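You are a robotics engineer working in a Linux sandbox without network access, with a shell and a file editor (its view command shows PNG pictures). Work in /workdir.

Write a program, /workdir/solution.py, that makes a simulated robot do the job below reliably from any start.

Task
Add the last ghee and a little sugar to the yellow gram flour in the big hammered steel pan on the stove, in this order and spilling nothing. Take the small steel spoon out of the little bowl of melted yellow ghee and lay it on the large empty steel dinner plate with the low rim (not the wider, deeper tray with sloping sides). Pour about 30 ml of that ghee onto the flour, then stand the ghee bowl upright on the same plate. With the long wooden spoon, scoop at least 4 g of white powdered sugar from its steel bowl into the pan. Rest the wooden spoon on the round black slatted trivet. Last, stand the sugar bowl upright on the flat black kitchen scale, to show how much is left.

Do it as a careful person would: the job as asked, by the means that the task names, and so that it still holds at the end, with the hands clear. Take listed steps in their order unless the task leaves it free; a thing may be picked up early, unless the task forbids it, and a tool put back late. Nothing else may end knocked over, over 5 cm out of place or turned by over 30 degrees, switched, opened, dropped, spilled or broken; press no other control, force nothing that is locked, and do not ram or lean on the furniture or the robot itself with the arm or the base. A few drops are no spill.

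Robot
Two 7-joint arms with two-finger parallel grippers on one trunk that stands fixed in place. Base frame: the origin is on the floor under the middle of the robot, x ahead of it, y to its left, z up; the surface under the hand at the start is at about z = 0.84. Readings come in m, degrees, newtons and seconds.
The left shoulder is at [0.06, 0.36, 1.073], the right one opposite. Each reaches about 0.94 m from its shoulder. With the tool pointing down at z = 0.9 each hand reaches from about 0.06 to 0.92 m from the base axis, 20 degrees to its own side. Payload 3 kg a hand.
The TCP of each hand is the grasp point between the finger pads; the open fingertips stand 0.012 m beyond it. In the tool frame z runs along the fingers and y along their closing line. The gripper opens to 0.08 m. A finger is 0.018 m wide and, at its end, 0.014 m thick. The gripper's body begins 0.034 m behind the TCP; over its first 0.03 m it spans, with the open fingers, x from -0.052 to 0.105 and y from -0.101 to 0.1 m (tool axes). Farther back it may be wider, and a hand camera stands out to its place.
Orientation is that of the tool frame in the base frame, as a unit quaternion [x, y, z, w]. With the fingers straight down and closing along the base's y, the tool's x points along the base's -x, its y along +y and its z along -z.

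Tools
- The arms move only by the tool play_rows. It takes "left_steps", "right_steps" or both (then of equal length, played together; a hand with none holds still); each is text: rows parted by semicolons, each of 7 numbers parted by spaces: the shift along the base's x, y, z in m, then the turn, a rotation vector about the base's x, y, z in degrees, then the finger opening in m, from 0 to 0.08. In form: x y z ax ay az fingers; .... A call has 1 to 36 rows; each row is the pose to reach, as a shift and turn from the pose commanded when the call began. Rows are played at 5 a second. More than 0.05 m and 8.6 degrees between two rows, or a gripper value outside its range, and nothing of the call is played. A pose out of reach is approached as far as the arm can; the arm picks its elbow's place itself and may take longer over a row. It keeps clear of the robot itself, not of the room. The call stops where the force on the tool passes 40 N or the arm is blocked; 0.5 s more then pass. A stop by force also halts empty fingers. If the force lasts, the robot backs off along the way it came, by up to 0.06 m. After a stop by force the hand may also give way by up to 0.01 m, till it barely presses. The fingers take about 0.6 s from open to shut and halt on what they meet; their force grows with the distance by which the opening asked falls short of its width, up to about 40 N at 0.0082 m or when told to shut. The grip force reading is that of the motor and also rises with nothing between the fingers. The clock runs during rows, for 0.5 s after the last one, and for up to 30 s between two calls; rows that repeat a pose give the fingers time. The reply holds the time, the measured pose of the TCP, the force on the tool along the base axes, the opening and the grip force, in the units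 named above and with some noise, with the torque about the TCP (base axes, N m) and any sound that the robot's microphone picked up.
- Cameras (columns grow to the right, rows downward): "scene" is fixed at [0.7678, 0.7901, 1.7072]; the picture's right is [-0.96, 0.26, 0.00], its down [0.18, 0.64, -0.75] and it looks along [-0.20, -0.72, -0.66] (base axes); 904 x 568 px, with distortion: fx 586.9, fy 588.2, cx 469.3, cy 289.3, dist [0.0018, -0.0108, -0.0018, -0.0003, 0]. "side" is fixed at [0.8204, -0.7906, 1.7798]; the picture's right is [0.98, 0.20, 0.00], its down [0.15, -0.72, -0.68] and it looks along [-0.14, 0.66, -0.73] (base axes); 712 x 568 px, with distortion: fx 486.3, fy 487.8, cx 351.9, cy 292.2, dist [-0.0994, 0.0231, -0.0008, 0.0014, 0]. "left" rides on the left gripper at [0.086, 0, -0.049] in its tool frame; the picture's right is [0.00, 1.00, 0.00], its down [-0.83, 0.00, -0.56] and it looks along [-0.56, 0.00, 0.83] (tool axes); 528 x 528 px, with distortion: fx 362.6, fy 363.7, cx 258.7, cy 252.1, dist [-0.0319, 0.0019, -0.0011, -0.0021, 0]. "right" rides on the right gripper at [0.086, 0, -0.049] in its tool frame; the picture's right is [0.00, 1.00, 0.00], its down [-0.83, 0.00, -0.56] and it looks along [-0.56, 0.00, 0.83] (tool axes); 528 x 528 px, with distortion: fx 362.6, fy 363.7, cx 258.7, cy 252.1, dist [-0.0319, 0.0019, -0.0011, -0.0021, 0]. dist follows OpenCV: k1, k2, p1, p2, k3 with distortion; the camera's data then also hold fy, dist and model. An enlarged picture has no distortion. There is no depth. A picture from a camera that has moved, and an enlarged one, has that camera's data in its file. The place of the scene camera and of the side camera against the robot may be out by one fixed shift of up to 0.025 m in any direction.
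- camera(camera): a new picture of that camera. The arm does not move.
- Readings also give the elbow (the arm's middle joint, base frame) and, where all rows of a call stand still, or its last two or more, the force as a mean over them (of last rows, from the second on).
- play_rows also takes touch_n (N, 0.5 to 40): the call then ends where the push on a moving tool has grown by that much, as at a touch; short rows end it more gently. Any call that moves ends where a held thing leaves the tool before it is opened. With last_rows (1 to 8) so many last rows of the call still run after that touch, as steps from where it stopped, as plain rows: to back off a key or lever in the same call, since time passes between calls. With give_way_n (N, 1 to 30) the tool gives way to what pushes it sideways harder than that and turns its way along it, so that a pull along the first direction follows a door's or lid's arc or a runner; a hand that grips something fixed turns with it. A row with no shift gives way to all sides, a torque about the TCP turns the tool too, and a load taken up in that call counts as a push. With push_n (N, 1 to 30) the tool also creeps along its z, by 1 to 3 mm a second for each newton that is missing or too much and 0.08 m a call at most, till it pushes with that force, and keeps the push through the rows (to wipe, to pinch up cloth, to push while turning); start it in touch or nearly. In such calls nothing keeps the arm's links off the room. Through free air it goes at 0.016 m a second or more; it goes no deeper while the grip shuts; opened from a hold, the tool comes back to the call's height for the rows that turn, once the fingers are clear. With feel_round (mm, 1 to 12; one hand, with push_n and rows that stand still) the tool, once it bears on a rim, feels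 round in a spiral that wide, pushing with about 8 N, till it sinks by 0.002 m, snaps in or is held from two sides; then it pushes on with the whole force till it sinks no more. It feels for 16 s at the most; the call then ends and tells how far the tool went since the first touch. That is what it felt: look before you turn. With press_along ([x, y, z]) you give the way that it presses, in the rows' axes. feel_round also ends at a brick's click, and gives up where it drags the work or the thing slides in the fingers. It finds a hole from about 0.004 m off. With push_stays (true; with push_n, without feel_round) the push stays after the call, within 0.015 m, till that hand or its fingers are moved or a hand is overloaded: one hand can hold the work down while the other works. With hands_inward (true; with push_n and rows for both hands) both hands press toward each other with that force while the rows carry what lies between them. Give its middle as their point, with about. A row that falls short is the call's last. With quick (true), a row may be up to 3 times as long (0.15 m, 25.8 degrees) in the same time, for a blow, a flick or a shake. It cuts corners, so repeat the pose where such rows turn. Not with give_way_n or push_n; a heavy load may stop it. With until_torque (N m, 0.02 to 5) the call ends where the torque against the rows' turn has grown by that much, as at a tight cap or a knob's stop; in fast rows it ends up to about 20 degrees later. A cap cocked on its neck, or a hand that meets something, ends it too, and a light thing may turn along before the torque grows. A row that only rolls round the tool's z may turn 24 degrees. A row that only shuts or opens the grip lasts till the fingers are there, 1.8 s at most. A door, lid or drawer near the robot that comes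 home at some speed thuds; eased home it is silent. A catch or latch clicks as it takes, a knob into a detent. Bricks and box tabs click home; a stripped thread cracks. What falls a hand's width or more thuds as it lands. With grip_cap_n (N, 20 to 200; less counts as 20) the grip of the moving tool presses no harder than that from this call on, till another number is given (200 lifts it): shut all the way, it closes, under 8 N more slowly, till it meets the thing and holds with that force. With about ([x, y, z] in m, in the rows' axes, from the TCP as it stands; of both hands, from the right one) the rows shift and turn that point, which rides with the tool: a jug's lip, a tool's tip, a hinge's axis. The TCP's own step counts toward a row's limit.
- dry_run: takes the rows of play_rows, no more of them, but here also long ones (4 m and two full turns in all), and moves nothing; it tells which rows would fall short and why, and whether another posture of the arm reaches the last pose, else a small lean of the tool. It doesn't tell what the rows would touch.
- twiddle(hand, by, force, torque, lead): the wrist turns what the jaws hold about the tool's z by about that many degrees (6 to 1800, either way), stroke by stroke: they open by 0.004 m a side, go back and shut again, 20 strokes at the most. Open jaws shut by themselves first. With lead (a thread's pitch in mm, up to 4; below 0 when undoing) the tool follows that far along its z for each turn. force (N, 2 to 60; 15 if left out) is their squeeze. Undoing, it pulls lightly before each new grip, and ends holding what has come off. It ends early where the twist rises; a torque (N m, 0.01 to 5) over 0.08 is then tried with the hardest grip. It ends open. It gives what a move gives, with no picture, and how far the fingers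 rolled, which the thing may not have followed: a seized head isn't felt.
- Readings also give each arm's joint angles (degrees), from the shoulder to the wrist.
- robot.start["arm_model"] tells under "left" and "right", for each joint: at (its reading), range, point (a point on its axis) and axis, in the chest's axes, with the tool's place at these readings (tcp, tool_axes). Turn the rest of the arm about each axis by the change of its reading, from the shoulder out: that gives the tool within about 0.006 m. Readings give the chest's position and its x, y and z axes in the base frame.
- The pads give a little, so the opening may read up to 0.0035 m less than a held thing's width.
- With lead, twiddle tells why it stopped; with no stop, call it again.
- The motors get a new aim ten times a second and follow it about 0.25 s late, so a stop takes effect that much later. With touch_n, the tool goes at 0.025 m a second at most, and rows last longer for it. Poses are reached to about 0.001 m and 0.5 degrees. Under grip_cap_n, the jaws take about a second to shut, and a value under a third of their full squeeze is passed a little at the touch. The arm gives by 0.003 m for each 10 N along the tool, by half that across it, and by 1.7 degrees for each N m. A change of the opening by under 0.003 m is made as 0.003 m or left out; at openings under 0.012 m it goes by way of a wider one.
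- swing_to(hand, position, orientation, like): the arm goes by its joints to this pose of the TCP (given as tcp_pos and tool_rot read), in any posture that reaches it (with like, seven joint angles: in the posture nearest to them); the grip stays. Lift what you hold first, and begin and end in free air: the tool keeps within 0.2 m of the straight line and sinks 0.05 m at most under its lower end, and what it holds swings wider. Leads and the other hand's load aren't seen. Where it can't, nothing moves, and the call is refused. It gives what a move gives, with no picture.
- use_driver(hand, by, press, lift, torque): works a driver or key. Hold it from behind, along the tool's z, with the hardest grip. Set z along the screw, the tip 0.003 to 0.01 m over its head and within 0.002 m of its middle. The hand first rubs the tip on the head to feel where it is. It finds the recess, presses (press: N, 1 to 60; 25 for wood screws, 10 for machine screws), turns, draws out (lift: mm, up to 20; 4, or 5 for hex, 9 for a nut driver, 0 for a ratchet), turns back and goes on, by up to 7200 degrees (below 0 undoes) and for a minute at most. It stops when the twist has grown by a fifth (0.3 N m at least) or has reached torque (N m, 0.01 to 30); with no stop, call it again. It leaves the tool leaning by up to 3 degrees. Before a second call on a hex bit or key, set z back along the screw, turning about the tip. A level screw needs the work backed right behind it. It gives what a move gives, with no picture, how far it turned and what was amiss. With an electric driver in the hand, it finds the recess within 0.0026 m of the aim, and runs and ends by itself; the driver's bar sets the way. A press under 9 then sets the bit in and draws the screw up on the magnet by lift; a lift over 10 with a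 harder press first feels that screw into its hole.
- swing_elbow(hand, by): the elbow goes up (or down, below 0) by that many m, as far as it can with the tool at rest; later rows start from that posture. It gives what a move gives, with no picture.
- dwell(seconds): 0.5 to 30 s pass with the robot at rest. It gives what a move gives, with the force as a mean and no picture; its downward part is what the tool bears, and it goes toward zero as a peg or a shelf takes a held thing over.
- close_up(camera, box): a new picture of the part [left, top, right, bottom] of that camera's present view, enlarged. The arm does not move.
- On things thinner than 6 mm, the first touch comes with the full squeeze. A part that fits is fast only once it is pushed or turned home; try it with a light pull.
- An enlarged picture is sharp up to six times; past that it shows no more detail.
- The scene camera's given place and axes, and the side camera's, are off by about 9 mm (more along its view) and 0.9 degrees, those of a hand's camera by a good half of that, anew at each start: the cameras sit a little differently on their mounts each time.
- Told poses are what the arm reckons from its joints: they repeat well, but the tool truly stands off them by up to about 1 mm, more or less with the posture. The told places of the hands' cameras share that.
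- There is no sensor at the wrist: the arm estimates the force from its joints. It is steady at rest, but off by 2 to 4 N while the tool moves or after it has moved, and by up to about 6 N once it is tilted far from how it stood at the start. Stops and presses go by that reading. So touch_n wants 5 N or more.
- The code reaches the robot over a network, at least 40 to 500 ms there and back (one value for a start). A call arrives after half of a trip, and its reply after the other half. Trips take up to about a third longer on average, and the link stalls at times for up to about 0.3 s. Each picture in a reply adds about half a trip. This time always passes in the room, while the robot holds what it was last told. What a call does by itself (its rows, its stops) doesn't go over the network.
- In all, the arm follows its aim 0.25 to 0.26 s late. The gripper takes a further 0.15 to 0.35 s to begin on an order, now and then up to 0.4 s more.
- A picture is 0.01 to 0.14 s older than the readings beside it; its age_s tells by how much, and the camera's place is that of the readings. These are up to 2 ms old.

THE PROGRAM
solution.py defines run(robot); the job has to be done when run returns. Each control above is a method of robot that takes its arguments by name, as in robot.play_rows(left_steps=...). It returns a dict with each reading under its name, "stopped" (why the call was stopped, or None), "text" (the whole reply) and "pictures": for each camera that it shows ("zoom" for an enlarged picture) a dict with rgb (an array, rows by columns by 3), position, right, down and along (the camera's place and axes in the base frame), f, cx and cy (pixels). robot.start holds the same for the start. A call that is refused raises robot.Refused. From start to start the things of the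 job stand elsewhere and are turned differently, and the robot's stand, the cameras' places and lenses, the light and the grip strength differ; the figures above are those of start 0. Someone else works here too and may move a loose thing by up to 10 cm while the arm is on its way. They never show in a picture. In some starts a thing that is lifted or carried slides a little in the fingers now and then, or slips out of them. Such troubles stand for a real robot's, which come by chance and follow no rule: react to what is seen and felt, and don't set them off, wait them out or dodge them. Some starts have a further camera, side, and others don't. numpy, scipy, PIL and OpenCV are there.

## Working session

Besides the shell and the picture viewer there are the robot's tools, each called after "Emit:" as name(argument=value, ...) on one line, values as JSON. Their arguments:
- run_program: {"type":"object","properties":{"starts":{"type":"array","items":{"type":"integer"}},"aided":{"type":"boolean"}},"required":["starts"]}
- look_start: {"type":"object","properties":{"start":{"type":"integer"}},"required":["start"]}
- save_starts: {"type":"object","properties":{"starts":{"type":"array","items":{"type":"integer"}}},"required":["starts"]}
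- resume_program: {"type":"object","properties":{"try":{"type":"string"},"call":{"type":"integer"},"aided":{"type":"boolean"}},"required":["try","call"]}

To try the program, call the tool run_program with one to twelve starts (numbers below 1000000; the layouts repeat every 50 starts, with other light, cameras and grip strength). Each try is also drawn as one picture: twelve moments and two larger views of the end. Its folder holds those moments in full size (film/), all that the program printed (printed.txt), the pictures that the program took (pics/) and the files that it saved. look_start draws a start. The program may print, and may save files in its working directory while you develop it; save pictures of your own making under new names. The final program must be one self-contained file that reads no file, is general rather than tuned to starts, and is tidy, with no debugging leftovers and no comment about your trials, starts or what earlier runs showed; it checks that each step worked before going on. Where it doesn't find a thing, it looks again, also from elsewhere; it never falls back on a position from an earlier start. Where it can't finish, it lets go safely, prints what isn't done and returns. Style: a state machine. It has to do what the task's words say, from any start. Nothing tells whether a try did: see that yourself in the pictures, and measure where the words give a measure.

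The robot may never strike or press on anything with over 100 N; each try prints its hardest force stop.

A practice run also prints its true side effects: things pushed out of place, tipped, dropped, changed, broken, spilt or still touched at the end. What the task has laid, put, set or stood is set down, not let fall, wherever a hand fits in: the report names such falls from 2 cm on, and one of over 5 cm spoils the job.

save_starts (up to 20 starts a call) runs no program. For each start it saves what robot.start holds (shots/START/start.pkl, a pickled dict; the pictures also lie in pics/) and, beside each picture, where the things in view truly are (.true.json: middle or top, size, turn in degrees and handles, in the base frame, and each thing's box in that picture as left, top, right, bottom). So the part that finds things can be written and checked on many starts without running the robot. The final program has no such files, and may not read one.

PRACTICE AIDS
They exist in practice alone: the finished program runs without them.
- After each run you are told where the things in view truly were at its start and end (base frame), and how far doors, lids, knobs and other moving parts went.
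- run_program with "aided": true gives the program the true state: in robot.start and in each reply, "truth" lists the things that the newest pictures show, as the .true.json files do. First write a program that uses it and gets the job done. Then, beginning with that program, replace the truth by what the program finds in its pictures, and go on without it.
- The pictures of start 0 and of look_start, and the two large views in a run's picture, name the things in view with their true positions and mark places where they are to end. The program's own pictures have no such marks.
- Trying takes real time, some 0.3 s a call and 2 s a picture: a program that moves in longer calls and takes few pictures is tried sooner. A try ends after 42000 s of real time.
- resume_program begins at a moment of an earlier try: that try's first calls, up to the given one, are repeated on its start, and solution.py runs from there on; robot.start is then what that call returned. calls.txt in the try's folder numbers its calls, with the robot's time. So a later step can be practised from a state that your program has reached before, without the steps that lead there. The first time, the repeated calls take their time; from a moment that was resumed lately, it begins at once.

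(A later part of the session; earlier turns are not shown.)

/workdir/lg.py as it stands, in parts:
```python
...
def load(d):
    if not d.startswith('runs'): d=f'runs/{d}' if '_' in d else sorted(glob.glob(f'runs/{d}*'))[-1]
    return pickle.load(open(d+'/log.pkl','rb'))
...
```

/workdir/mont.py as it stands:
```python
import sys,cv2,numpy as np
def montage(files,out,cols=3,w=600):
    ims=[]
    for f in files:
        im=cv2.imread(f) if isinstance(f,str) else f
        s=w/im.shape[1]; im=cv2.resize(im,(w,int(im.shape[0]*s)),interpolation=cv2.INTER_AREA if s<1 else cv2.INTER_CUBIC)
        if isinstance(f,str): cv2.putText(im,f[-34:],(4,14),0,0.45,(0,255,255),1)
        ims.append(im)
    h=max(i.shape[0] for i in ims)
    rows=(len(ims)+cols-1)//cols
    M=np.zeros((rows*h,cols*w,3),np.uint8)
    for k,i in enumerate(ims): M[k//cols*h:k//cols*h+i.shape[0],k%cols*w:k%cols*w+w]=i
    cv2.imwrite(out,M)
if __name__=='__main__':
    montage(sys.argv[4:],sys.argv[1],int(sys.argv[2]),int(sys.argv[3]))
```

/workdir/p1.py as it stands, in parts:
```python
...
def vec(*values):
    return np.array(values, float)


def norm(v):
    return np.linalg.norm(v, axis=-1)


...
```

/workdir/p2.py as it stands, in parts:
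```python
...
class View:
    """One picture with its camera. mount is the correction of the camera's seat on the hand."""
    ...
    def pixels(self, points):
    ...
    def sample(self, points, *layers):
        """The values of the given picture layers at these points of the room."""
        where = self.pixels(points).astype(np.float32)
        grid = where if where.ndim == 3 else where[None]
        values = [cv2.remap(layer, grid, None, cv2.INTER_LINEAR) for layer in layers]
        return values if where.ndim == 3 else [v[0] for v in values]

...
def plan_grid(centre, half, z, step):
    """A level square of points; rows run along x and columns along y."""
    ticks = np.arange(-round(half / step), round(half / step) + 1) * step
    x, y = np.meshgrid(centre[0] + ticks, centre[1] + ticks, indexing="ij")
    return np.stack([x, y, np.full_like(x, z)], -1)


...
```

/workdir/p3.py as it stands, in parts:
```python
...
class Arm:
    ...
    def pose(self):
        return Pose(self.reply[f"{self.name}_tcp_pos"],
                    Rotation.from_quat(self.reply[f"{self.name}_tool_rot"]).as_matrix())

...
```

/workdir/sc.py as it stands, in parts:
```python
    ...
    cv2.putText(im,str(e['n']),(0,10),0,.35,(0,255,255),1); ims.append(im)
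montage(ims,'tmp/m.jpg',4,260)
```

Emit:
run_program(starts=[406,436,441,445,402,412,431,408,443,420])

```text
start 406: the program ran to its end; ended at 567 s after 201 calls; force stops 0; side effects: none; picture: runs/020_start406/film.png
truly, at the start (base frame, m): steel ghee spoon middle [0.511, -0.171, 0.875], turned -140.0 degrees; steel dinner plate middle [0.33, -0.22, 0.854], turned -90.0 degrees; steel ghee bowl middle [0.538, -0.154, 0.864], turned -90.0 degrees; hammered steel kadhai pan middle [0.85, 0.05, 1.001], turned -90.0 degrees; wooden spoon middle [0.347, -0.008, 0.859], turned -90.0 degrees; steel sugar bowl middle [0.566, 0.104, 0.871], turned -68.0 degrees; trivet middle [0.308, -0.524, 0.849], turned 92.0 degrees; kitchen scale pan top [0.338, 0.29, 0.858], turned -90.0 degrees; middle gas knob middle [0.677, -0.226, 0.889], turned to -0.0 degrees (shut 0.0, open 180.0); small black tempering pan middle [0.755, -0.339, 0.958], turned -142.0 degrees; right gas knob middle [0.677, -0.338, 0.889], turned to -0.0 degrees (shut 0.0, open 180.0)
truly, at the end (base frame, m): steel ghee spoon middle [0.33, -0.187, 0.846], turned -30.0 degrees; steel dinner plate middle [0.33, -0.22, 0.854], turned -90.0 degrees; steel ghee bowl middle [0.312, -0.262, 0.868], turned -28.0 degrees; hammered steel kadhai pan middle [0.85, 0.05, 1.001], turned -90.0 degrees; wooden spoon middle [0.3, -0.542, 0.861], turned -115.0 degrees; steel sugar bowl middle [0.341, 0.295, 0.889], turned 7.0 degrees; trivet middle [0.308, -0.524, 0.849], turned 92.0 degrees; kitchen scale pan top [0.338, 0.29, 0.858], turned -90.0 degrees; tall steel besan tin lid middle [0.6, -0.75, 0.965], turned -90.0 degrees; steel raisin bowl middle [0.51, 0.505, 0.86],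 turned -90.0 degrees; steel gas lighter middle [0.532, -0.626, 0.849], turned -90.0 degrees; lighter plunger middle [0.532, -0.706, 0.85], slid to -0.0 (shut 0.0, open 0.014); tall steel besan tin middle [0.6, -0.75, 0.905], turned -90.0 degrees; steel cashew bowl middle [0.52, 0.395, 0.86], turned -90.0 degrees; short steel ghee tin lid middle [0.56, -0.9, 0.92], turned -90.0 degrees
truly, parts that move: middle gas knob turns from 0 (shut) to 180 (open) degrees: -0 at the start, -0 to -0 on the way, -0 at the end; right gas knob turns from 0 (shut) to 180 (open) degrees: -0 at the start, -0 to -0 on the way, -0 at the end; lighter plunger slides from 0 (shut) to 14 (open) mm: -0 at the start, -0 to -0 on the way, -0 at the end; left gas knob turns from 0 (shut) to 180 (open) degrees: -0 at the start, -0 to -0 on the way, -0 at the end; kitchen scale tare button slides from 0 (shut) to 2 (open) mm: -0 at the start, -0 to -0 on the way, -0 at the end; top drawer slides from 0 (shut) to 475 (open) mm: 0 at the start, 0 to 0 on the way, 0 at the end; second drawer slides from 0 (shut) to 475 (open) mm: 0 at the start, 0 to 0 on the way, 0 at the end
poured about 28 ml of ghee
sugar covers 14 square cm of the flour
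All done.

start 436: the program ran to its end; ended at 493 s after 189 calls; force stops 0; side effects: none; picture: runs/020_start436/film.png
truly, at the start (base frame, m): steel ghee spoon middle [0.561, -0.02, 0.875], turned -140.0 degrees; steel dinner plate middle [0.38, -0.07, 0.854], turned -90.0 degrees; steel ghee bowl middle [0.589, -0.003, 0.864], turned -90.0 degrees; hammered steel kadhai pan middle [0.9, 0.2, 1.001], turned -90.0 degrees; wooden spoon middle [0.397, 0.142, 0.859], turned -90.0 degrees; steel sugar bowl middle [0.654, 0.28, 0.871], turned -130.0 degrees; trivet middle [0.446, -0.41, 0.849], turned -86.0 degrees; kitchen scale pan top [0.388, 0.44, 0.858], turned -90.0 degrees
truly, at the end (base frame, m): steel ghee spoon middle [0.435, -0.087, 0.846], turned -104.0 degrees; steel dinner plate middle [0.38, -0.07, 0.854], turned -90.0 degrees; steel ghee bowl middle [0.341, -0.098, 0.868], turned -87.0 degrees; hammered steel kadhai pan middle [0.9, 0.2, 1.001], turned -90.0 degrees; wooden spoon middle [0.437, -0.428, 0.861], turned -115.0 degrees; steel sugar bowl middle [0.392, 0.443, 0.889], turned 141.0 degrees; trivet middle [0.446, -0.41, 0.849], turned -86.0 degrees; kitchen scale pan top [0.388, 0.44, 0.858], turned -90.0 degrees; tall steel besan tin lid middle [0.65, -0.6, 0.965], turned -90.0 degrees; short steel ghee tin lid middle [0.61, -0.75, 0.92], turned -90.0 degrees; steel cashew bowl middle [0.57, 0.545, 0.86], turned -90.0 degrees; kitchen scale middle [0.37, 0.44, 0.849], turned -90.0 degrees; steel raisin bowl middle [0.56, 0.655, 0.86], turned -90.0 degrees; tall steel besan tin middle [0.65, -0.6, 0.905], turned -90.0 degrees; lighter plunger middle [0.582, -0.556, 0.85], slid to -0.0 (shut 0.0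, open 0.014); steel gas lighter middle [0.582, -0.475, 0.849], turned -90.0 degrees
truly, parts that move: lighter plunger slides from 0 (shut) to 14 (open) mm: -0 at the start, -0 to -0 on the way, -0 at the end; kitchen scale tare button slides from 0 (shut) to 2 (open) mm: -0 at the start, -0 to -0 on the way, -0 at the end; right gas knob turns from 0 (shut) to 180 (open) degrees: -0 at the start, -0 to -0 on the way, -0 at the end; middle gas knob turns from 0 (shut) to 180 (open) degrees: -0 at the start, -0 to -0 on the way, -0 at the end; left gas knob turns from 0 (shut) to 180 (open) degrees: -0 at the start, -0 to -0 on the way, -0 at the end; top drawer slides from 0 (shut) to 475 (open) mm: 0 at the start, 0 to 0 on the way, 0 at the end; second drawer slides from 0 (shut) to 475 (open) mm: 0 at the start, 0 to 0 on the way, 0 at the end
poured about 28 ml of ghee
sugar covers 18 square cm of the flour
All done.

start 441: the program ran to its end; ended at 456 s after 200 calls; force stops 0; side effects: none; picture: runs/020_start441/film.png
truly, at the start (base frame, m): steel ghee spoon middle [0.561, -0.121, 0.875], turned -140.0 degrees; steel dinner plate middle [0.38, -0.17, 0.854], turned -90.0 degrees; steel ghee bowl middle [0.588, -0.104, 0.864], turned -90.0 degrees; hammered steel kadhai pan middle [0.9, 0.1, 1.001], turned -90.0 degrees; wooden spoon middle [0.397, 0.042, 0.859], turned -90.0 degrees; steel sugar bowl middle [0.675, 0.123, 0.871], turned 66.0 degrees; trivet middle [0.394, -0.458, 0.849], turned 128.0 degrees; kitchen scale pan top [0.388, 0.34, 0.858], turned -90.0 degrees; left brass burner middle [0.892, 0.103, 0.943], turned -90.0 degrees; black pan support middle [0.892, 0.103, 0.943], turned -54.0 degrees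; steel almond bowl middle [0.565, 0.335, 0.86], turned -90.0 degrees
truly, at the end (base frame, m): steel ghee spoon middle [0.434, -0.188, 0.846], turned -105.0 degrees; steel dinner plate middle [0.38, -0.17, 0.854], turned -90.0 degrees; steel ghee bowl middle [0.341, -0.197, 0.868], turned -88.0 degrees; hammered steel kadhai pan middle [0.9, 0.1, 1.001], turned -90.0 degrees; wooden spoon middle [0.384, -0.479, 0.861], turned -115.0 degrees; steel sugar bowl middle [0.389, 0.343, 0.889], turned -38.0 degrees; trivet middle [0.394, -0.458, 0.849], turned 128.0 degrees; kitchen scale pan top [0.388, 0.34, 0.858], turned -90.0 degrees; tall steel besan tin lid middle [0.65, -0.7, 0.965], turned -90.0 degrees; steel raisin bowl middle [0.56, 0.555, 0.86], turned -90.0 degrees; steel gas lighter middle [0.582, -0.576, 0.849], turned -90.0 degrees; lighter plunger middle [0.582, -0.656, 0.85], slid to -0.0 (shut 0.0, open 0.014); steel cashew bowl middle [0.57, 0.445, 0.86], turned -90.0 degrees; tall steel besan tin middle [0.65, -0.7, 0.905], turned -90.0 degrees; kitchen scale middle [0.37, 0.34, 0.849], turned -90.0 degrees; short steel ghee tin lid middle [0.61, -0.85, 0.92], turned -90.0 degrees
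truly, parts that move: lighter plunger slides from 0 (shut) to 14 (open) mm: -0 at the start, -0 to -0 on the way, -0 at the end; kitchen scale tare button slides from 0 (shut) to 2 (open) mm: -0 at the start, -0 to -0 on the way, -0 at the end; middle gas knob turns from 0 (shut) to 180 (open) degrees: -0 at the start, -0 to -0 on the way, -0 at the end; right gas knob turns from 0 (shut) to 180 (open) degrees: -0 at the start, -0 to -0 on the way, -0 at the end; left gas knob turns from 0 (shut) to 180 (open) degrees: -0 at the start, -0 to -0 on the way, -0 at the end; top drawer slides from 0 (shut) to 475 (open) mm: 0 at the start, 0 to 0 on the way, 0 at the end; second drawer slides from 0 (shut) to 475 (open) mm: 0 at the start, 0 to 0 on the way, 0 at the end
poured about 30 ml of ghee
sugar covers 15 square cm of the flour
All done.

start 445: the program ran to its end; ended at 498 s after 190 calls; force stops 0; side effects: none; picture: runs/020_start445/film.png
truly, at the start (base frame, m): steel ghee spoon middle [0.511, -0.17, 0.875], turned -140.0 degrees; steel dinner plate middle [0.33, -0.22, 0.854], turned -90.0 degrees; steel ghee bowl middle [0.539, -0.153, 0.864], turned -90.0 degrees; hammered steel kadhai pan middle [0.85, 0.05, 1.001], turned -90.0 degrees; wooden spoon middle [0.347, -0.008, 0.859], turned -90.0 degrees; steel sugar bowl middle [0.591, 0.122, 0.871], turned -129.0 degrees; trivet middle [0.5, -0.39, 0.849], turned -90.0 degrees; kitchen scale pan top [0.338, 0.29, 0.858], turned -90.0 degrees; right gas knob middle [0.677, -0.338, 0.889], turned to -0.0 degrees (shut 0.0, open 180.0); small black tempering pan middle [0.755, -0.338, 0.958], turned -142.0 degrees; middle gas knob middle [0.677, -0.226, 0.889], turned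 to -0.0 degrees (shut 0.0, open 180.0)
truly, at the end (base frame, m): steel ghee spoon middle [0.331, -0.187, 0.846], turned -30.0 degrees; steel dinner plate middle [0.33, -0.22, 0.854], turned -90.0 degrees; steel ghee bowl middle [0.311, -0.262, 0.868], turned -43.0 degrees; hammered steel kadhai pan middle [0.85, 0.05, 1.001], turned -90.0 degrees; wooden spoon middle [0.487, -0.407, 0.861], turned -125.0 degrees; steel sugar bowl middle [0.337, 0.293, 0.889], turned 138.0 degrees; trivet middle [0.5, -0.39, 0.849], turned -90.0 degrees; kitchen scale pan top [0.338, 0.29, 0.858], turned -90.0 degrees; tall steel besan tin lid middle [0.6, -0.75, 0.965], turned -90.0 degrees; steel raisin bowl middle [0.51, 0.505, 0.86], turned -90.0 degrees; steel gas lighter middle [0.532, -0.625, 0.849], turned -90.0 degrees; lighter plunger middle [0.532, -0.706, 0.85], slid to -0.0 (shut 0.0, open 0.014); tall steel besan tin middle [0.6, -0.75, 0.905], turned -90.0 degrees; steel cashew bowl middle [0.52, 0.395, 0.86], turned -90.0 degrees; short steel ghee tin lid middle [0.56, -0.9, 0.92], turned -90.0 degrees
truly, parts that move: right gas knob turns from 0 (shut) to 180 (open) degrees: -0 at the start, -0 to -0 on the way, -0 at the end; middle gas knob turns from 0 (shut) to 180 (open) degrees: -0 at the start, -0 to -0 on the way, -0 at the end; lighter plunger slides from 0 (shut) to 14 (open) mm: -0 at the start, -0 to -0 on the way, -0 at the end; left gas knob turns from 0 (shut) to 180 (open) degrees: -0 at the start, -0 to -0 on the way, -0 at the end; kitchen scale tare button slides from 0 (shut) to 2 (open) mm: -0 at the start, -0 to -0 on the way, -0 at the end; top drawer slides from 0 (shut) to 475 (open) mm: 0 at the start, 0 to 0 on the way, 0 at the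 end; second drawer slides from 0 (shut) to 475 (open) mm: 0 at the start, 0 to 0 on the way, 0 at the end
poured about 31 ml of ghee
sugar covers 14 square cm of the flour
All done.

start 402: the program ran to its end; ended at 460 s after 196 calls; force stops 0; side effects: none; picture: runs/020_start402/film.png
truly, at the start (base frame, m): steel ghee spoon middle [0.561, -0.121, 0.875], turned -140.0 degrees; steel dinner plate middle [0.38, -0.17, 0.854], turned -90.0 degrees; steel ghee bowl middle [0.588, -0.104, 0.864], turned -90.0 degrees; hammered steel kadhai pan middle [0.9, 0.1, 1.001], turned -90.0 degrees; wooden spoon middle [0.397, 0.042, 0.859], turned -90.0 degrees; steel sugar bowl middle [0.618, 0.129, 0.871], turned 80.0 degrees; trivet middle [0.66, -0.342, 0.849], turned -83.0 degrees; kitchen scale pan top [0.388, 0.34, 0.858], turned -90.0 degrees; steel almond bowl middle [0.565, 0.335, 0.86], turned -90.0 degrees
truly, at the end (base frame, m): steel ghee spoon middle [0.434, -0.186, 0.846], turned -105.0 degrees; steel dinner plate middle [0.38, -0.17, 0.854], turned -90.0 degrees; steel ghee bowl middle [0.338, -0.198, 0.868], turned -92.0 degrees; hammered steel kadhai pan middle [0.9, 0.1, 1.001], turned -90.0 degrees; wooden spoon middle [0.637, -0.329, 0.861], turned 115.0 degrees; steel sugar bowl middle [0.387, 0.342, 0.889], turned 12.0 degrees; trivet middle [0.66, -0.342, 0.849], turned -83.0 degrees; kitchen scale pan top [0.388, 0.34, 0.858], turned -90.0 degrees; tall steel besan tin lid middle [0.65, -0.7, 0.965], turned -90.0 degrees; steel raisin bowl middle [0.56, 0.555, 0.86], turned -90.0 degrees; steel gas lighter middle [0.582, -0.576, 0.849], turned -90.0 degrees; lighter plunger middle [0.582, -0.656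, 0.85], slid to -0.0 (shut 0.0, open 0.014); steel cashew bowl middle [0.57, 0.445, 0.86], turned -90.0 degrees; tall steel besan tin middle [0.65, -0.7, 0.905], turned -90.0 degrees; kitchen scale middle [0.37, 0.34, 0.849], turned -90.0 degrees; short steel ghee tin lid middle [0.61, -0.85, 0.92], turned -90.0 degrees
truly, parts that move: lighter plunger slides from 0 (shut) to 14 (open) mm: -0 at the start, -0 to -0 on the way, -0 at the end; kitchen scale tare button slides from 0 (shut) to 2 (open) mm: -0 at the start, -0 to -0 on the way, -0 at the end; middle gas knob turns from 0 (shut) to 180 (open) degrees: -0 at the start, -0 to -0 on the way, -0 at the end; right gas knob turns from 0 (shut) to 180 (open) degrees: -0 at the start, -0 to -0 on the way, -0 at the end; left gas knob turns from 0 (shut) to 180 (open) degrees: -0 at the start, -0 to -0 on the way, -0 at the end; top drawer slides from 0 (shut) to 475 (open) mm: 0 at the start, 0 to 0 on the way, 0 at the end; second drawer slides from 0 (shut) to 475 (open) mm: 0 at the start, 0 to 0 on the way, 0 at the end
poured about 28 ml of ghee
sugar covers 12 square cm of the flour
All done.

start 412: the program ran to its end; ended at 482 s after 189 calls; force stops 0; side effects: none; picture: runs/020_start412/film.png
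truly, at the start (base frame, m): steel ghee spoon middle [0.511, -0.071, 0.875], turned -140.0 degrees; steel dinner plate middle [0.33, -0.12, 0.854], turned -90.0 degrees; steel ghee bowl middle [0.538, -0.054, 0.864], turned -90.0 degrees; hammered steel kadhai pan middle [0.85, 0.15, 1.001], turned -90.0 degrees; wooden spoon middle [0.347, 0.092, 0.859], turned -90.0 degrees; steel sugar bowl middle [0.569, 0.227, 0.871], turned -70.0 degrees; trivet middle [0.5, -0.29, 0.849], turned -90.0 degrees; kitchen scale pan top [0.338, 0.39, 0.858], turned -90.0 degrees; small black tempering pan middle [0.755, -0.239, 0.958], turned -142.0 degrees; steel almond bowl middle [0.515, 0.385, 0.86], turned -90.0 degrees; right gas knob middle [0.677, -0.238, 0.889], turned to -0.0 degrees (shut 0.0, open 180.0); middle gas knob middle [0.677, -0.126, 0.889], turned to -0.0 degrees (shut 0.0, open 180.0)
truly, at the end (base frame, m): steel ghee spoon middle [0.385, -0.136, 0.846], turned -103.0 degrees; steel dinner plate middle [0.33, -0.12, 0.854], turned -90.0 degrees; steel ghee bowl middle [0.291, -0.147, 0.868], turned -88.0 degrees; hammered steel kadhai pan middle [0.85, 0.15, 1.001], turned -90.0 degrees; wooden spoon middle [0.487, -0.341, 0.86], turned -120.0 degrees; steel sugar bowl middle [0.337, 0.391, 0.889], turned -131.0 degrees; trivet middle [0.5, -0.29, 0.849], turned -90.0 degrees; kitchen scale pan top [0.338, 0.39, 0.858], turned -90.0 degrees; tall steel besan tin lid middle [0.6, -0.65, 0.965], turned -90.0 degrees; steel raisin bowl middle [0.51, 0.605, 0.86], turned -90.0 degrees; tall steel besan tin middle [0.6, -0.65, 0.905], turned -90.0 degrees; lighter plunger middle [0.532, -0.606, 0.85], slid to -0.0 (shut 0.0, open 0.014); steel cashew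 bowl middle [0.52, 0.495, 0.86], turned -90.0 degrees; steel gas lighter middle [0.532, -0.526, 0.849], turned -90.0 degrees; short steel ghee tin lid middle [0.56, -0.8, 0.92], turned -90.0 degrees; steel almond bowl middle [0.515, 0.385, 0.86], turned -90.0 degrees
truly, parts that move: right gas knob turns from 0 (shut) to 180 (open) degrees: -0 at the start, -0 to -0 on the way, -0 at the end; middle gas knob turns from 0 (shut) to 180 (open) degrees: -0 at the start, -0 to -0 on the way, -0 at the end; lighter plunger slides from 0 (shut) to 14 (open) mm: -0 at the start, -0 to -0 on the way, -0 at the end; left gas knob turns from 0 (shut) to 180 (open) degrees: -0 at the start, -0 to -0 on the way, -0 at the end; kitchen scale tare button slides from 0 (shut) to 2 (open) mm: -0 at the start, -0 to -0 on the way, -0 at the end; top drawer slides from 0 (shut) to 475 (open) mm: 0 at the start, 0 to 0 on the way, 0 at the end; second drawer slides from 0 (shut) to 475 (open) mm: 0 at the start, 0 to 0 on the way, 0 at the end
poured about 30 ml of ghee
sugar covers 16 square cm of the flour
All done.

start 431: the program ran to its end; ended at 483 s after 199 calls; force stops 0; side effects: none; picture: runs/020_start431/film.png
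truly, at the start (base frame, m): steel ghee spoon middle [0.561, -0.12, 0.875], turned -140.0 degrees; steel dinner plate middle [0.38, -0.17, 0.854], turned -90.0 degrees; steel ghee bowl middle [0.589, -0.103, 0.864], turned -90.0 degrees; hammered steel kadhai pan middle [0.9, 0.1, 1.001], turned -90.0 degrees; wooden spoon middle [0.397, 0.042, 0.859], turned -90.0 degrees; steel sugar bowl middle [0.612, 0.132, 0.871], turned -120.0 degrees; trivet middle [0.616, -0.37, 0.849], turned 174.0 degrees; kitchen scale pan top [0.388, 0.34, 0.858], turned -90.0 degrees
truly, at the end (base frame, m): steel ghee spoon middle [0.435, -0.186, 0.846], turned -105.0 degrees; steel dinner plate middle [0.38, -0.17, 0.854], turned -90.0 degrees; steel ghee bowl middle [0.34, -0.198, 0.868], turned -95.0 degrees; hammered steel kadhai pan middle [0.9, 0.1, 1.001], turned -90.0 degrees; wooden spoon middle [0.623, -0.346, 0.861], turned 110.0 degrees; steel sugar bowl middle [0.387, 0.341, 0.889], turned 167.0 degrees; trivet middle [0.616, -0.37, 0.849], turned 174.0 degrees; kitchen scale pan top [0.388, 0.34, 0.858], turned -90.0 degrees; tall steel besan tin lid middle [0.65, -0.7, 0.965], turned -90.0 degrees; steel raisin bowl middle [0.56, 0.555, 0.86], turned -90.0 degrees; steel gas lighter middle [0.582, -0.575, 0.849], turned -90.0 degrees; lighter plunger middle [0.582, -0.656, 0.85], slid to -0.0 (shut 0.0, open 0.014); steel cashew bowl middle [0.57, 0.445, 0.86], turned -90.0 degrees; tall steel besan tin middle [0.65, -0.7, 0.905], turned -90.0 degrees; kitchen scale middle [0.37, 0.34, 0.849], turned -90.0 degrees; short steel ghee tin lid middle [0.61, -0.85, 0.92], turned -90.0 degrees
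truly, parts that move: lighter plunger slides from 0 (shut) to 14 (open) mm: -0 at the start, -0 to -0 on the way, -0 at the end; kitchen scale tare button slides from 0 (shut) to 2 (open) mm: -0 at the start, -0 to -0 on the way, -0 at the end; middle gas knob turns from 0 (shut) to 180 (open) degrees: -0 at the start, -0 to -0 on the way, -0 at the end; right gas knob turns from 0 (shut) to 180 (open) degrees: -0 at the start, -0 to -0 on the way, -0 at the end; left gas knob turns from 0 (shut) to 180 (open) degrees: -0 at the start, -0 to -0 on the way, -0 at the end; top drawer slides from 0 (shut) to 475 (open) mm: 0 at the start, 0 to 0 on the way, 0 at the end; second drawer slides from 0 (shut) to 475 (open) mm: 0 at the start, 0 to 0 on the way, 0 at the end
poured about 30 ml of ghee
sugar covers 10 square cm of the flour
All done.

start 408: the program ran to its end; ended at 577 s after 220 calls; force stops 0; side effects: none; picture: runs/020_start408/film.png
truly, at the start (base frame, m): steel ghee spoon middle [0.511, -0.07, 0.875], turned -140.0 degrees; steel dinner plate middle [0.33, -0.12, 0.854], turned -90.0 degrees; steel ghee bowl middle [0.539, -0.053, 0.864], turned -90.0 degrees; hammered steel kadhai pan middle [0.85, 0.15, 1.001], turned -90.0 degrees; wooden spoon middle [0.347, 0.092, 0.859], turned -90.0 degrees; steel sugar bowl middle [0.496, 0.166, 0.871], turned 156.0 degrees; trivet middle [0.586, -0.271, 0.849], turned 61.0 degrees; kitchen scale pan top [0.338, 0.39, 0.858], turned -90.0 degrees; small black tempering pan middle [0.755, -0.238, 0.958], turned -142.0 degrees; right gas knob middle [0.677, -0.238, 0.889], turned to -0.0 degrees (shut 0.0, open 180.0); middle gas knob middle [0.677, -0.126, 0.889], turned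 to -0.0 degrees (shut 0.0, open 180.0)
truly, at the end (base frame, m): steel ghee spoon middle [0.385, -0.136, 0.846], turned -105.0 degrees; steel dinner plate middle [0.33, -0.12, 0.854], turned -90.0 degrees; steel ghee bowl middle [0.293, -0.147, 0.868], turned -126.0 degrees; hammered steel kadhai pan middle [0.85, 0.15, 1.001], turned -90.0 degrees; wooden spoon middle [0.573, -0.241, 0.861], turned 115.0 degrees; steel sugar bowl middle [0.338, 0.393, 0.889], turned -116.0 degrees; trivet middle [0.586, -0.271, 0.849], turned 61.0 degrees; kitchen scale pan top [0.338, 0.39, 0.858], turned -90.0 degrees; tall steel besan tin lid middle [0.6, -0.65, 0.965], turned -90.0 degrees; steel raisin bowl middle [0.51, 0.605, 0.86], turned -90.0 degrees; tall steel besan tin middle [0.6, -0.65, 0.905], turned -90.0 degrees; lighter plunger middle [0.532, -0.606, 0.85], slid to -0.0 (shut 0.0, open 0.014); steel cashew bowl middle [0.52, 0.495, 0.86], turned -90.0 degrees; steel gas lighter middle [0.532, -0.525, 0.849], turned -90.0 degrees; short steel ghee tin lid middle [0.56, -0.8, 0.92], turned -90.0 degrees; steel almond bowl middle [0.515, 0.385, 0.86], turned -90.0 degrees
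truly, parts that move: right gas knob turns from 0 (shut) to 180 (open) degrees: -0 at the start, -0 to -0 on the way, -0 at the end; middle gas knob turns from 0 (shut) to 180 (open) degrees: -0 at the start, -0 to -0 on the way, -0 at the end; lighter plunger slides from 0 (shut) to 14 (open) mm: -0 at the start, -0 to -0 on the way, -0 at the end; left gas knob turns from 0 (shut) to 180 (open) degrees: -0 at the start, -0 to -0 on the way, -0 at the end; kitchen scale tare button slides from 0 (shut) to 2 (open) mm: -0 at the start, -0 to -0 on the way, -0 at the end; top drawer slides from 0 (shut) to 475 (open) mm: 0 at the start, 0 to 0 on the way, 0 at the end; second drawer slides from 0 (shut) to 475 (open) mm: 0 at the start, 0 to 0 on the way, 0 at the end
poured about 31 ml of ghee
sugar covers 9 square cm of the flour
sugar covers 13 square cm of the flour
All done.

start 443: the program ran to its end; ended at 493 s after 199 calls; force stops 0; side effects: none; picture: runs/020_start443/film.png
truly, at the start (base frame, m): steel ghee spoon middle [0.511, -0.07, 0.875], turned -140.0 degrees; steel dinner plate middle [0.33, -0.12, 0.854], turned -90.0 degrees; steel ghee bowl middle [0.539, -0.053, 0.864], turned -90.0 degrees; hammered steel kadhai pan middle [0.85, 0.15, 1.001], turned -90.0 degrees; wooden spoon middle [0.347, 0.092, 0.859], turned -90.0 degrees; steel sugar bowl middle [0.613, 0.214, 0.871], turned 12.0 degrees; trivet middle [0.561, -0.32, 0.849], turned -3.0 degrees; kitchen scale pan top [0.338, 0.39, 0.858], turned -90.0 degrees
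truly, at the end (base frame, m): steel ghee spoon middle [0.385, -0.135, 0.846], turned -105.0 degrees; steel dinner plate middle [0.33, -0.12, 0.854], turned -90.0 degrees; steel ghee bowl middle [0.291, -0.147, 0.868], turned -86.0 degrees; hammered steel kadhai pan middle [0.85, 0.15, 1.001], turned -90.0 degrees; wooden spoon middle [0.567, -0.294, 0.861], turned 110.0 degrees; steel sugar bowl middle [0.34, 0.392, 0.889], turned -78.0 degrees; trivet middle [0.561, -0.32, 0.849], turned -3.0 degrees; kitchen scale pan top [0.338, 0.39, 0.858], turned -90.0 degrees; tall steel besan tin lid middle [0.6, -0.65, 0.965], turned -90.0 degrees; steel raisin bowl middle [0.51, 0.605, 0.86], turned -90.0 degrees; tall steel besan tin middle [0.6, -0.65, 0.905], turned -90.0 degrees; lighter plunger middle [0.532, -0.606, 0.85], slid to -0.0 (shut 0.0, open 0.014); steel cashew bowl middle [0.52, 0.495, 0.86], turned -90.0 degrees; steel gas lighter middle [0.532, -0.525, 0.849], turned -90.0 degrees; short steel ghee tin lid middle [0.56, -0.8, 0.92], turned -90.0 degrees; steel almond bowl middle [0.515, 0.385, 0.86], turned -90.0 degrees
truly, parts that move: lighter plunger slides from 0 (shut) to 14 (open) mm: -0 at the start, -0 to -0 on the way, -0 at the end; right gas knob turns from 0 (shut) to 180 (open) degrees: -0 at the start, -0 to -0 on the way, -0 at the end; middle gas knob turns from 0 (shut) to 180 (open) degrees: -0 at the start, -0 to -0 on the way, -0 at the end; left gas knob turns from 0 (shut) to 180 (open) degrees: -0 at the start, -0 to -0 on the way, -0 at the end; kitchen scale tare button slides from 0 (shut) to 2 (open) mm: -0 at the start, -0 to -0 on the way, -0 at the end; top drawer slides from 0 (shut) to 475 (open) mm: 0 at the start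, 0 to 0 on the way, 0 at the end; second drawer slides from 0 (shut) to 475 (open) mm: 0 at the start, 0 to 0 on the way, 0 at the end
poured about 29 ml of ghee
sugar covers 15 square cm of the flour
All done.

start 420: the program ran to its end; ended at 514 s after 188 calls; force stops 0; side effects: none; picture: runs/020_start420/film.png
truly, at the start (base frame, m): steel ghee spoon middle [0.561, -0.071, 0.875], turned -140.0 degrees; steel dinner plate middle [0.38, -0.12, 0.854], turned -90.0 degrees; steel ghee bowl middle [0.588, -0.054, 0.864], turned -90.0 degrees; hammered steel kadhai pan middle [0.9, 0.15, 1.001], turned -90.0 degrees; wooden spoon middle [0.397, 0.092, 0.859], turned -90.0 degrees; steel sugar bowl middle [0.59, 0.238, 0.871], turned 1.0 degrees; trivet middle [0.416, -0.443, 0.849], turned -78.0 degrees; kitchen scale pan top [0.388, 0.39, 0.858], turned -90.0 degrees
truly, at the end (base frame, m): steel ghee spoon middle [0.434, -0.138, 0.846], turned -105.0 degrees; steel dinner plate middle [0.38, -0.12, 0.854], turned -90.0 degrees; steel ghee bowl middle [0.341, -0.147, 0.868], turned -86.0 degrees; hammered steel kadhai pan middle [0.9, 0.15, 1.001], turned -90.0 degrees; wooden spoon middle [0.407, -0.462, 0.861], turned -115.0 degrees; steel sugar bowl middle [0.389, 0.394, 0.889], turned 77.0 degrees; trivet middle [0.416, -0.443, 0.849], turned -78.0 degrees; kitchen scale pan top [0.388, 0.39, 0.858], turned -90.0 degrees; tall steel besan tin lid middle [0.65, -0.65, 0.965], turned -90.0 degrees; steel raisin bowl middle [0.56, 0.605, 0.86], turned -90.0 degrees; steel cashew bowl middle [0.57, 0.495, 0.86], turned -90.0 degrees; lighter plunger middle [0.582, -0.606, 0.85], slid to -0.0 (shut 0.0, open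 0.014); steel gas lighter middle [0.582, -0.526, 0.849], turned -90.0 degrees; tall steel besan tin middle [0.65, -0.65, 0.905], turned -90.0 degrees; kitchen scale middle [0.37, 0.39, 0.849], turned -90.0 degrees; short steel ghee tin lid middle [0.61, -0.8, 0.92], turned -90.0 degrees
truly, parts that move: lighter plunger slides from 0 (shut) to 14 (open) mm: -0 at the start, -0 to -0 on the way, -0 at the end; kitchen scale tare button slides from 0 (shut) to 2 (open) mm: -0 at the start, -0 to -0 on the way, -0 at the end; right gas knob turns from 0 (shut) to 180 (open) degrees: -0 at the start, -0 to -0 on the way, -0 at the end; middle gas knob turns from 0 (shut) to 180 (open) degrees: -0 at the start, -0 to -0 on the way, -0 at the end; left gas knob turns from 0 (shut) to 180 (open) degrees: -0 at the start, -0 to -0 on the way, -0 at the end; top drawer slides from 0 (shut) to 475 (open) mm: 0 at the start, 0 to 0 on the way, 0 at the end; second drawer slides from 0 (shut) to 475 (open) mm: 0 at the start, 0 to 0 on the way, 0 at the end
poured about 27 ml of ghee
sugar covers 15 square cm of the flour
All done.
```

```bash
cd /workdir; cmp solution.py tmp/clean_020.py && echo same; ls runs/020_start406 runs/020_start406/film; ls runs/020_start406/pics | tail -32 | grep -v json | tr '\n' ' '; cat runs/020_start406/pics/$(ls runs/020_start406/pics | grep 'left.json' | tail -1) | head -c 600
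```

```text
same
runs/020_start406:
calls.txt
film
film.png
pics
printed.txt
solution.py

runs/020_start406/film:
00_0s.png
01_23s.png
02_43s.png
03_86s.png
04_124s.png
05_166s.png
06_197s.png
07_248s.png
08_319s.png
09_398s.png
10_477s.png
11_567s.png
189_right.png 193_left.png 195_left.png 199_left.png 202_left.png 205_left.png 209_left.png 212_left.png 220_left.png 222_left.png 226_right.png 228_right.png 231_right.png 233_right.png 236_right.png 238_right.png {"position": [0.4383, 0.3926, 1.0982], "right": [0.7201, -0.6939, -0.0036], "down": [-0.585, -0.6099, 0.5346], "along": [-0.3732, -0.3828, -0.8451], "f": 362.6, "cx": 258.7, "cy": 252.1, "fy": 363.7, "dist": [-0.0319, 0.0019, -0.0011, -0.0021, 0], "model": "radial", "age_s": 0.03}
```

```bash
cd /workdir; cat > fin.py <<'E'
from dev import *
import json,os
SC={406:(.338,.29),436:(.388,.44),441:(.388,.34),445:(.338,.29),402:(.388,.34),412:(.338,.39),431:(.388,.34),408:(.338,.39),443:(.338,.39),420:(.388,.39)}
def view(f):
    j=json.load(open(f[:-4]+'.json')); j['rgb']=cv2.imread(f)[...,::-1]; return View(j,np.zeros(6))
ims=[]
for s,(x,y) in SC.items():
    fs=sorted(glob.glob(f'runs/020_start{s}/pics/*_left.png')); vs=[view(f) for f in fs[-12:]]
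    v=vs[-2]; g=plan_grid((x-.03,y),.11,.858,.22/199)[::-1,::-1]
    a=v.sample(g,v.rgb)[0][:200,:200,::-1].astype(np.uint8).copy()
    pan=vec(x+.512,y-.24,1.02)
    v=[v for v in vs if v.pose.p[2]>1.15 and norm(v.pixels(pan)-260)<150 and v.pose.R[2,2]>-.7][-1]
    u=v.pixels(pan).astype(int).clip(130,398); b=cv2.resize(v.rgb[u[1]-130:u[1]+130,u[0]-130:u[0]+130,::-1].astype(np.uint8),(200,200))
    im=np.vstack([cv2.resize(a,(200,200)),b]); cv2.putText(im,str(s),(2,14),0,.5,(0,255,255),1); ims.append(im)
montage(ims,'tmp/m.jpg',5,200)
E
python3 fin.py
```

```text
(no output)
```

View /workdir/tmp/m.jpg

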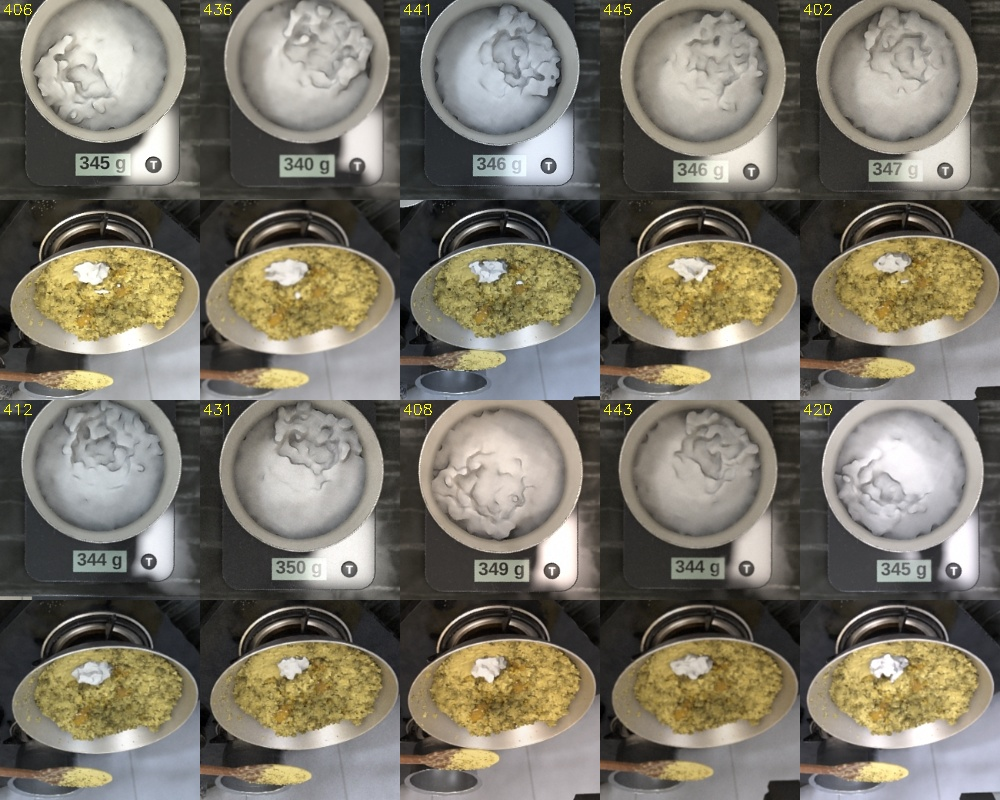

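```bash
cd /workdir
python3 - <<'E'
import sys; sys.path.insert(0,'/workdir')
from dev import *
ims=[]
for s in (406,436,441,445,402,412,431,408,443,420):
    fs=sorted(glob.glob(f'runs/020_start{s}/pics/*_right.png'))
    im=np.vstack([cv2.resize(cv2.imread(f),(180,180),interpolation=cv2.INTER_AREA) for f in (fs[-3],fs[-2])]); cv2.putText(im,str(s),(2,14),0,.5,(0,255,255),1); ims.append(im)
montage(ims,'tmp/m.jpg',5,180)
E
```

```text
(no output)
```

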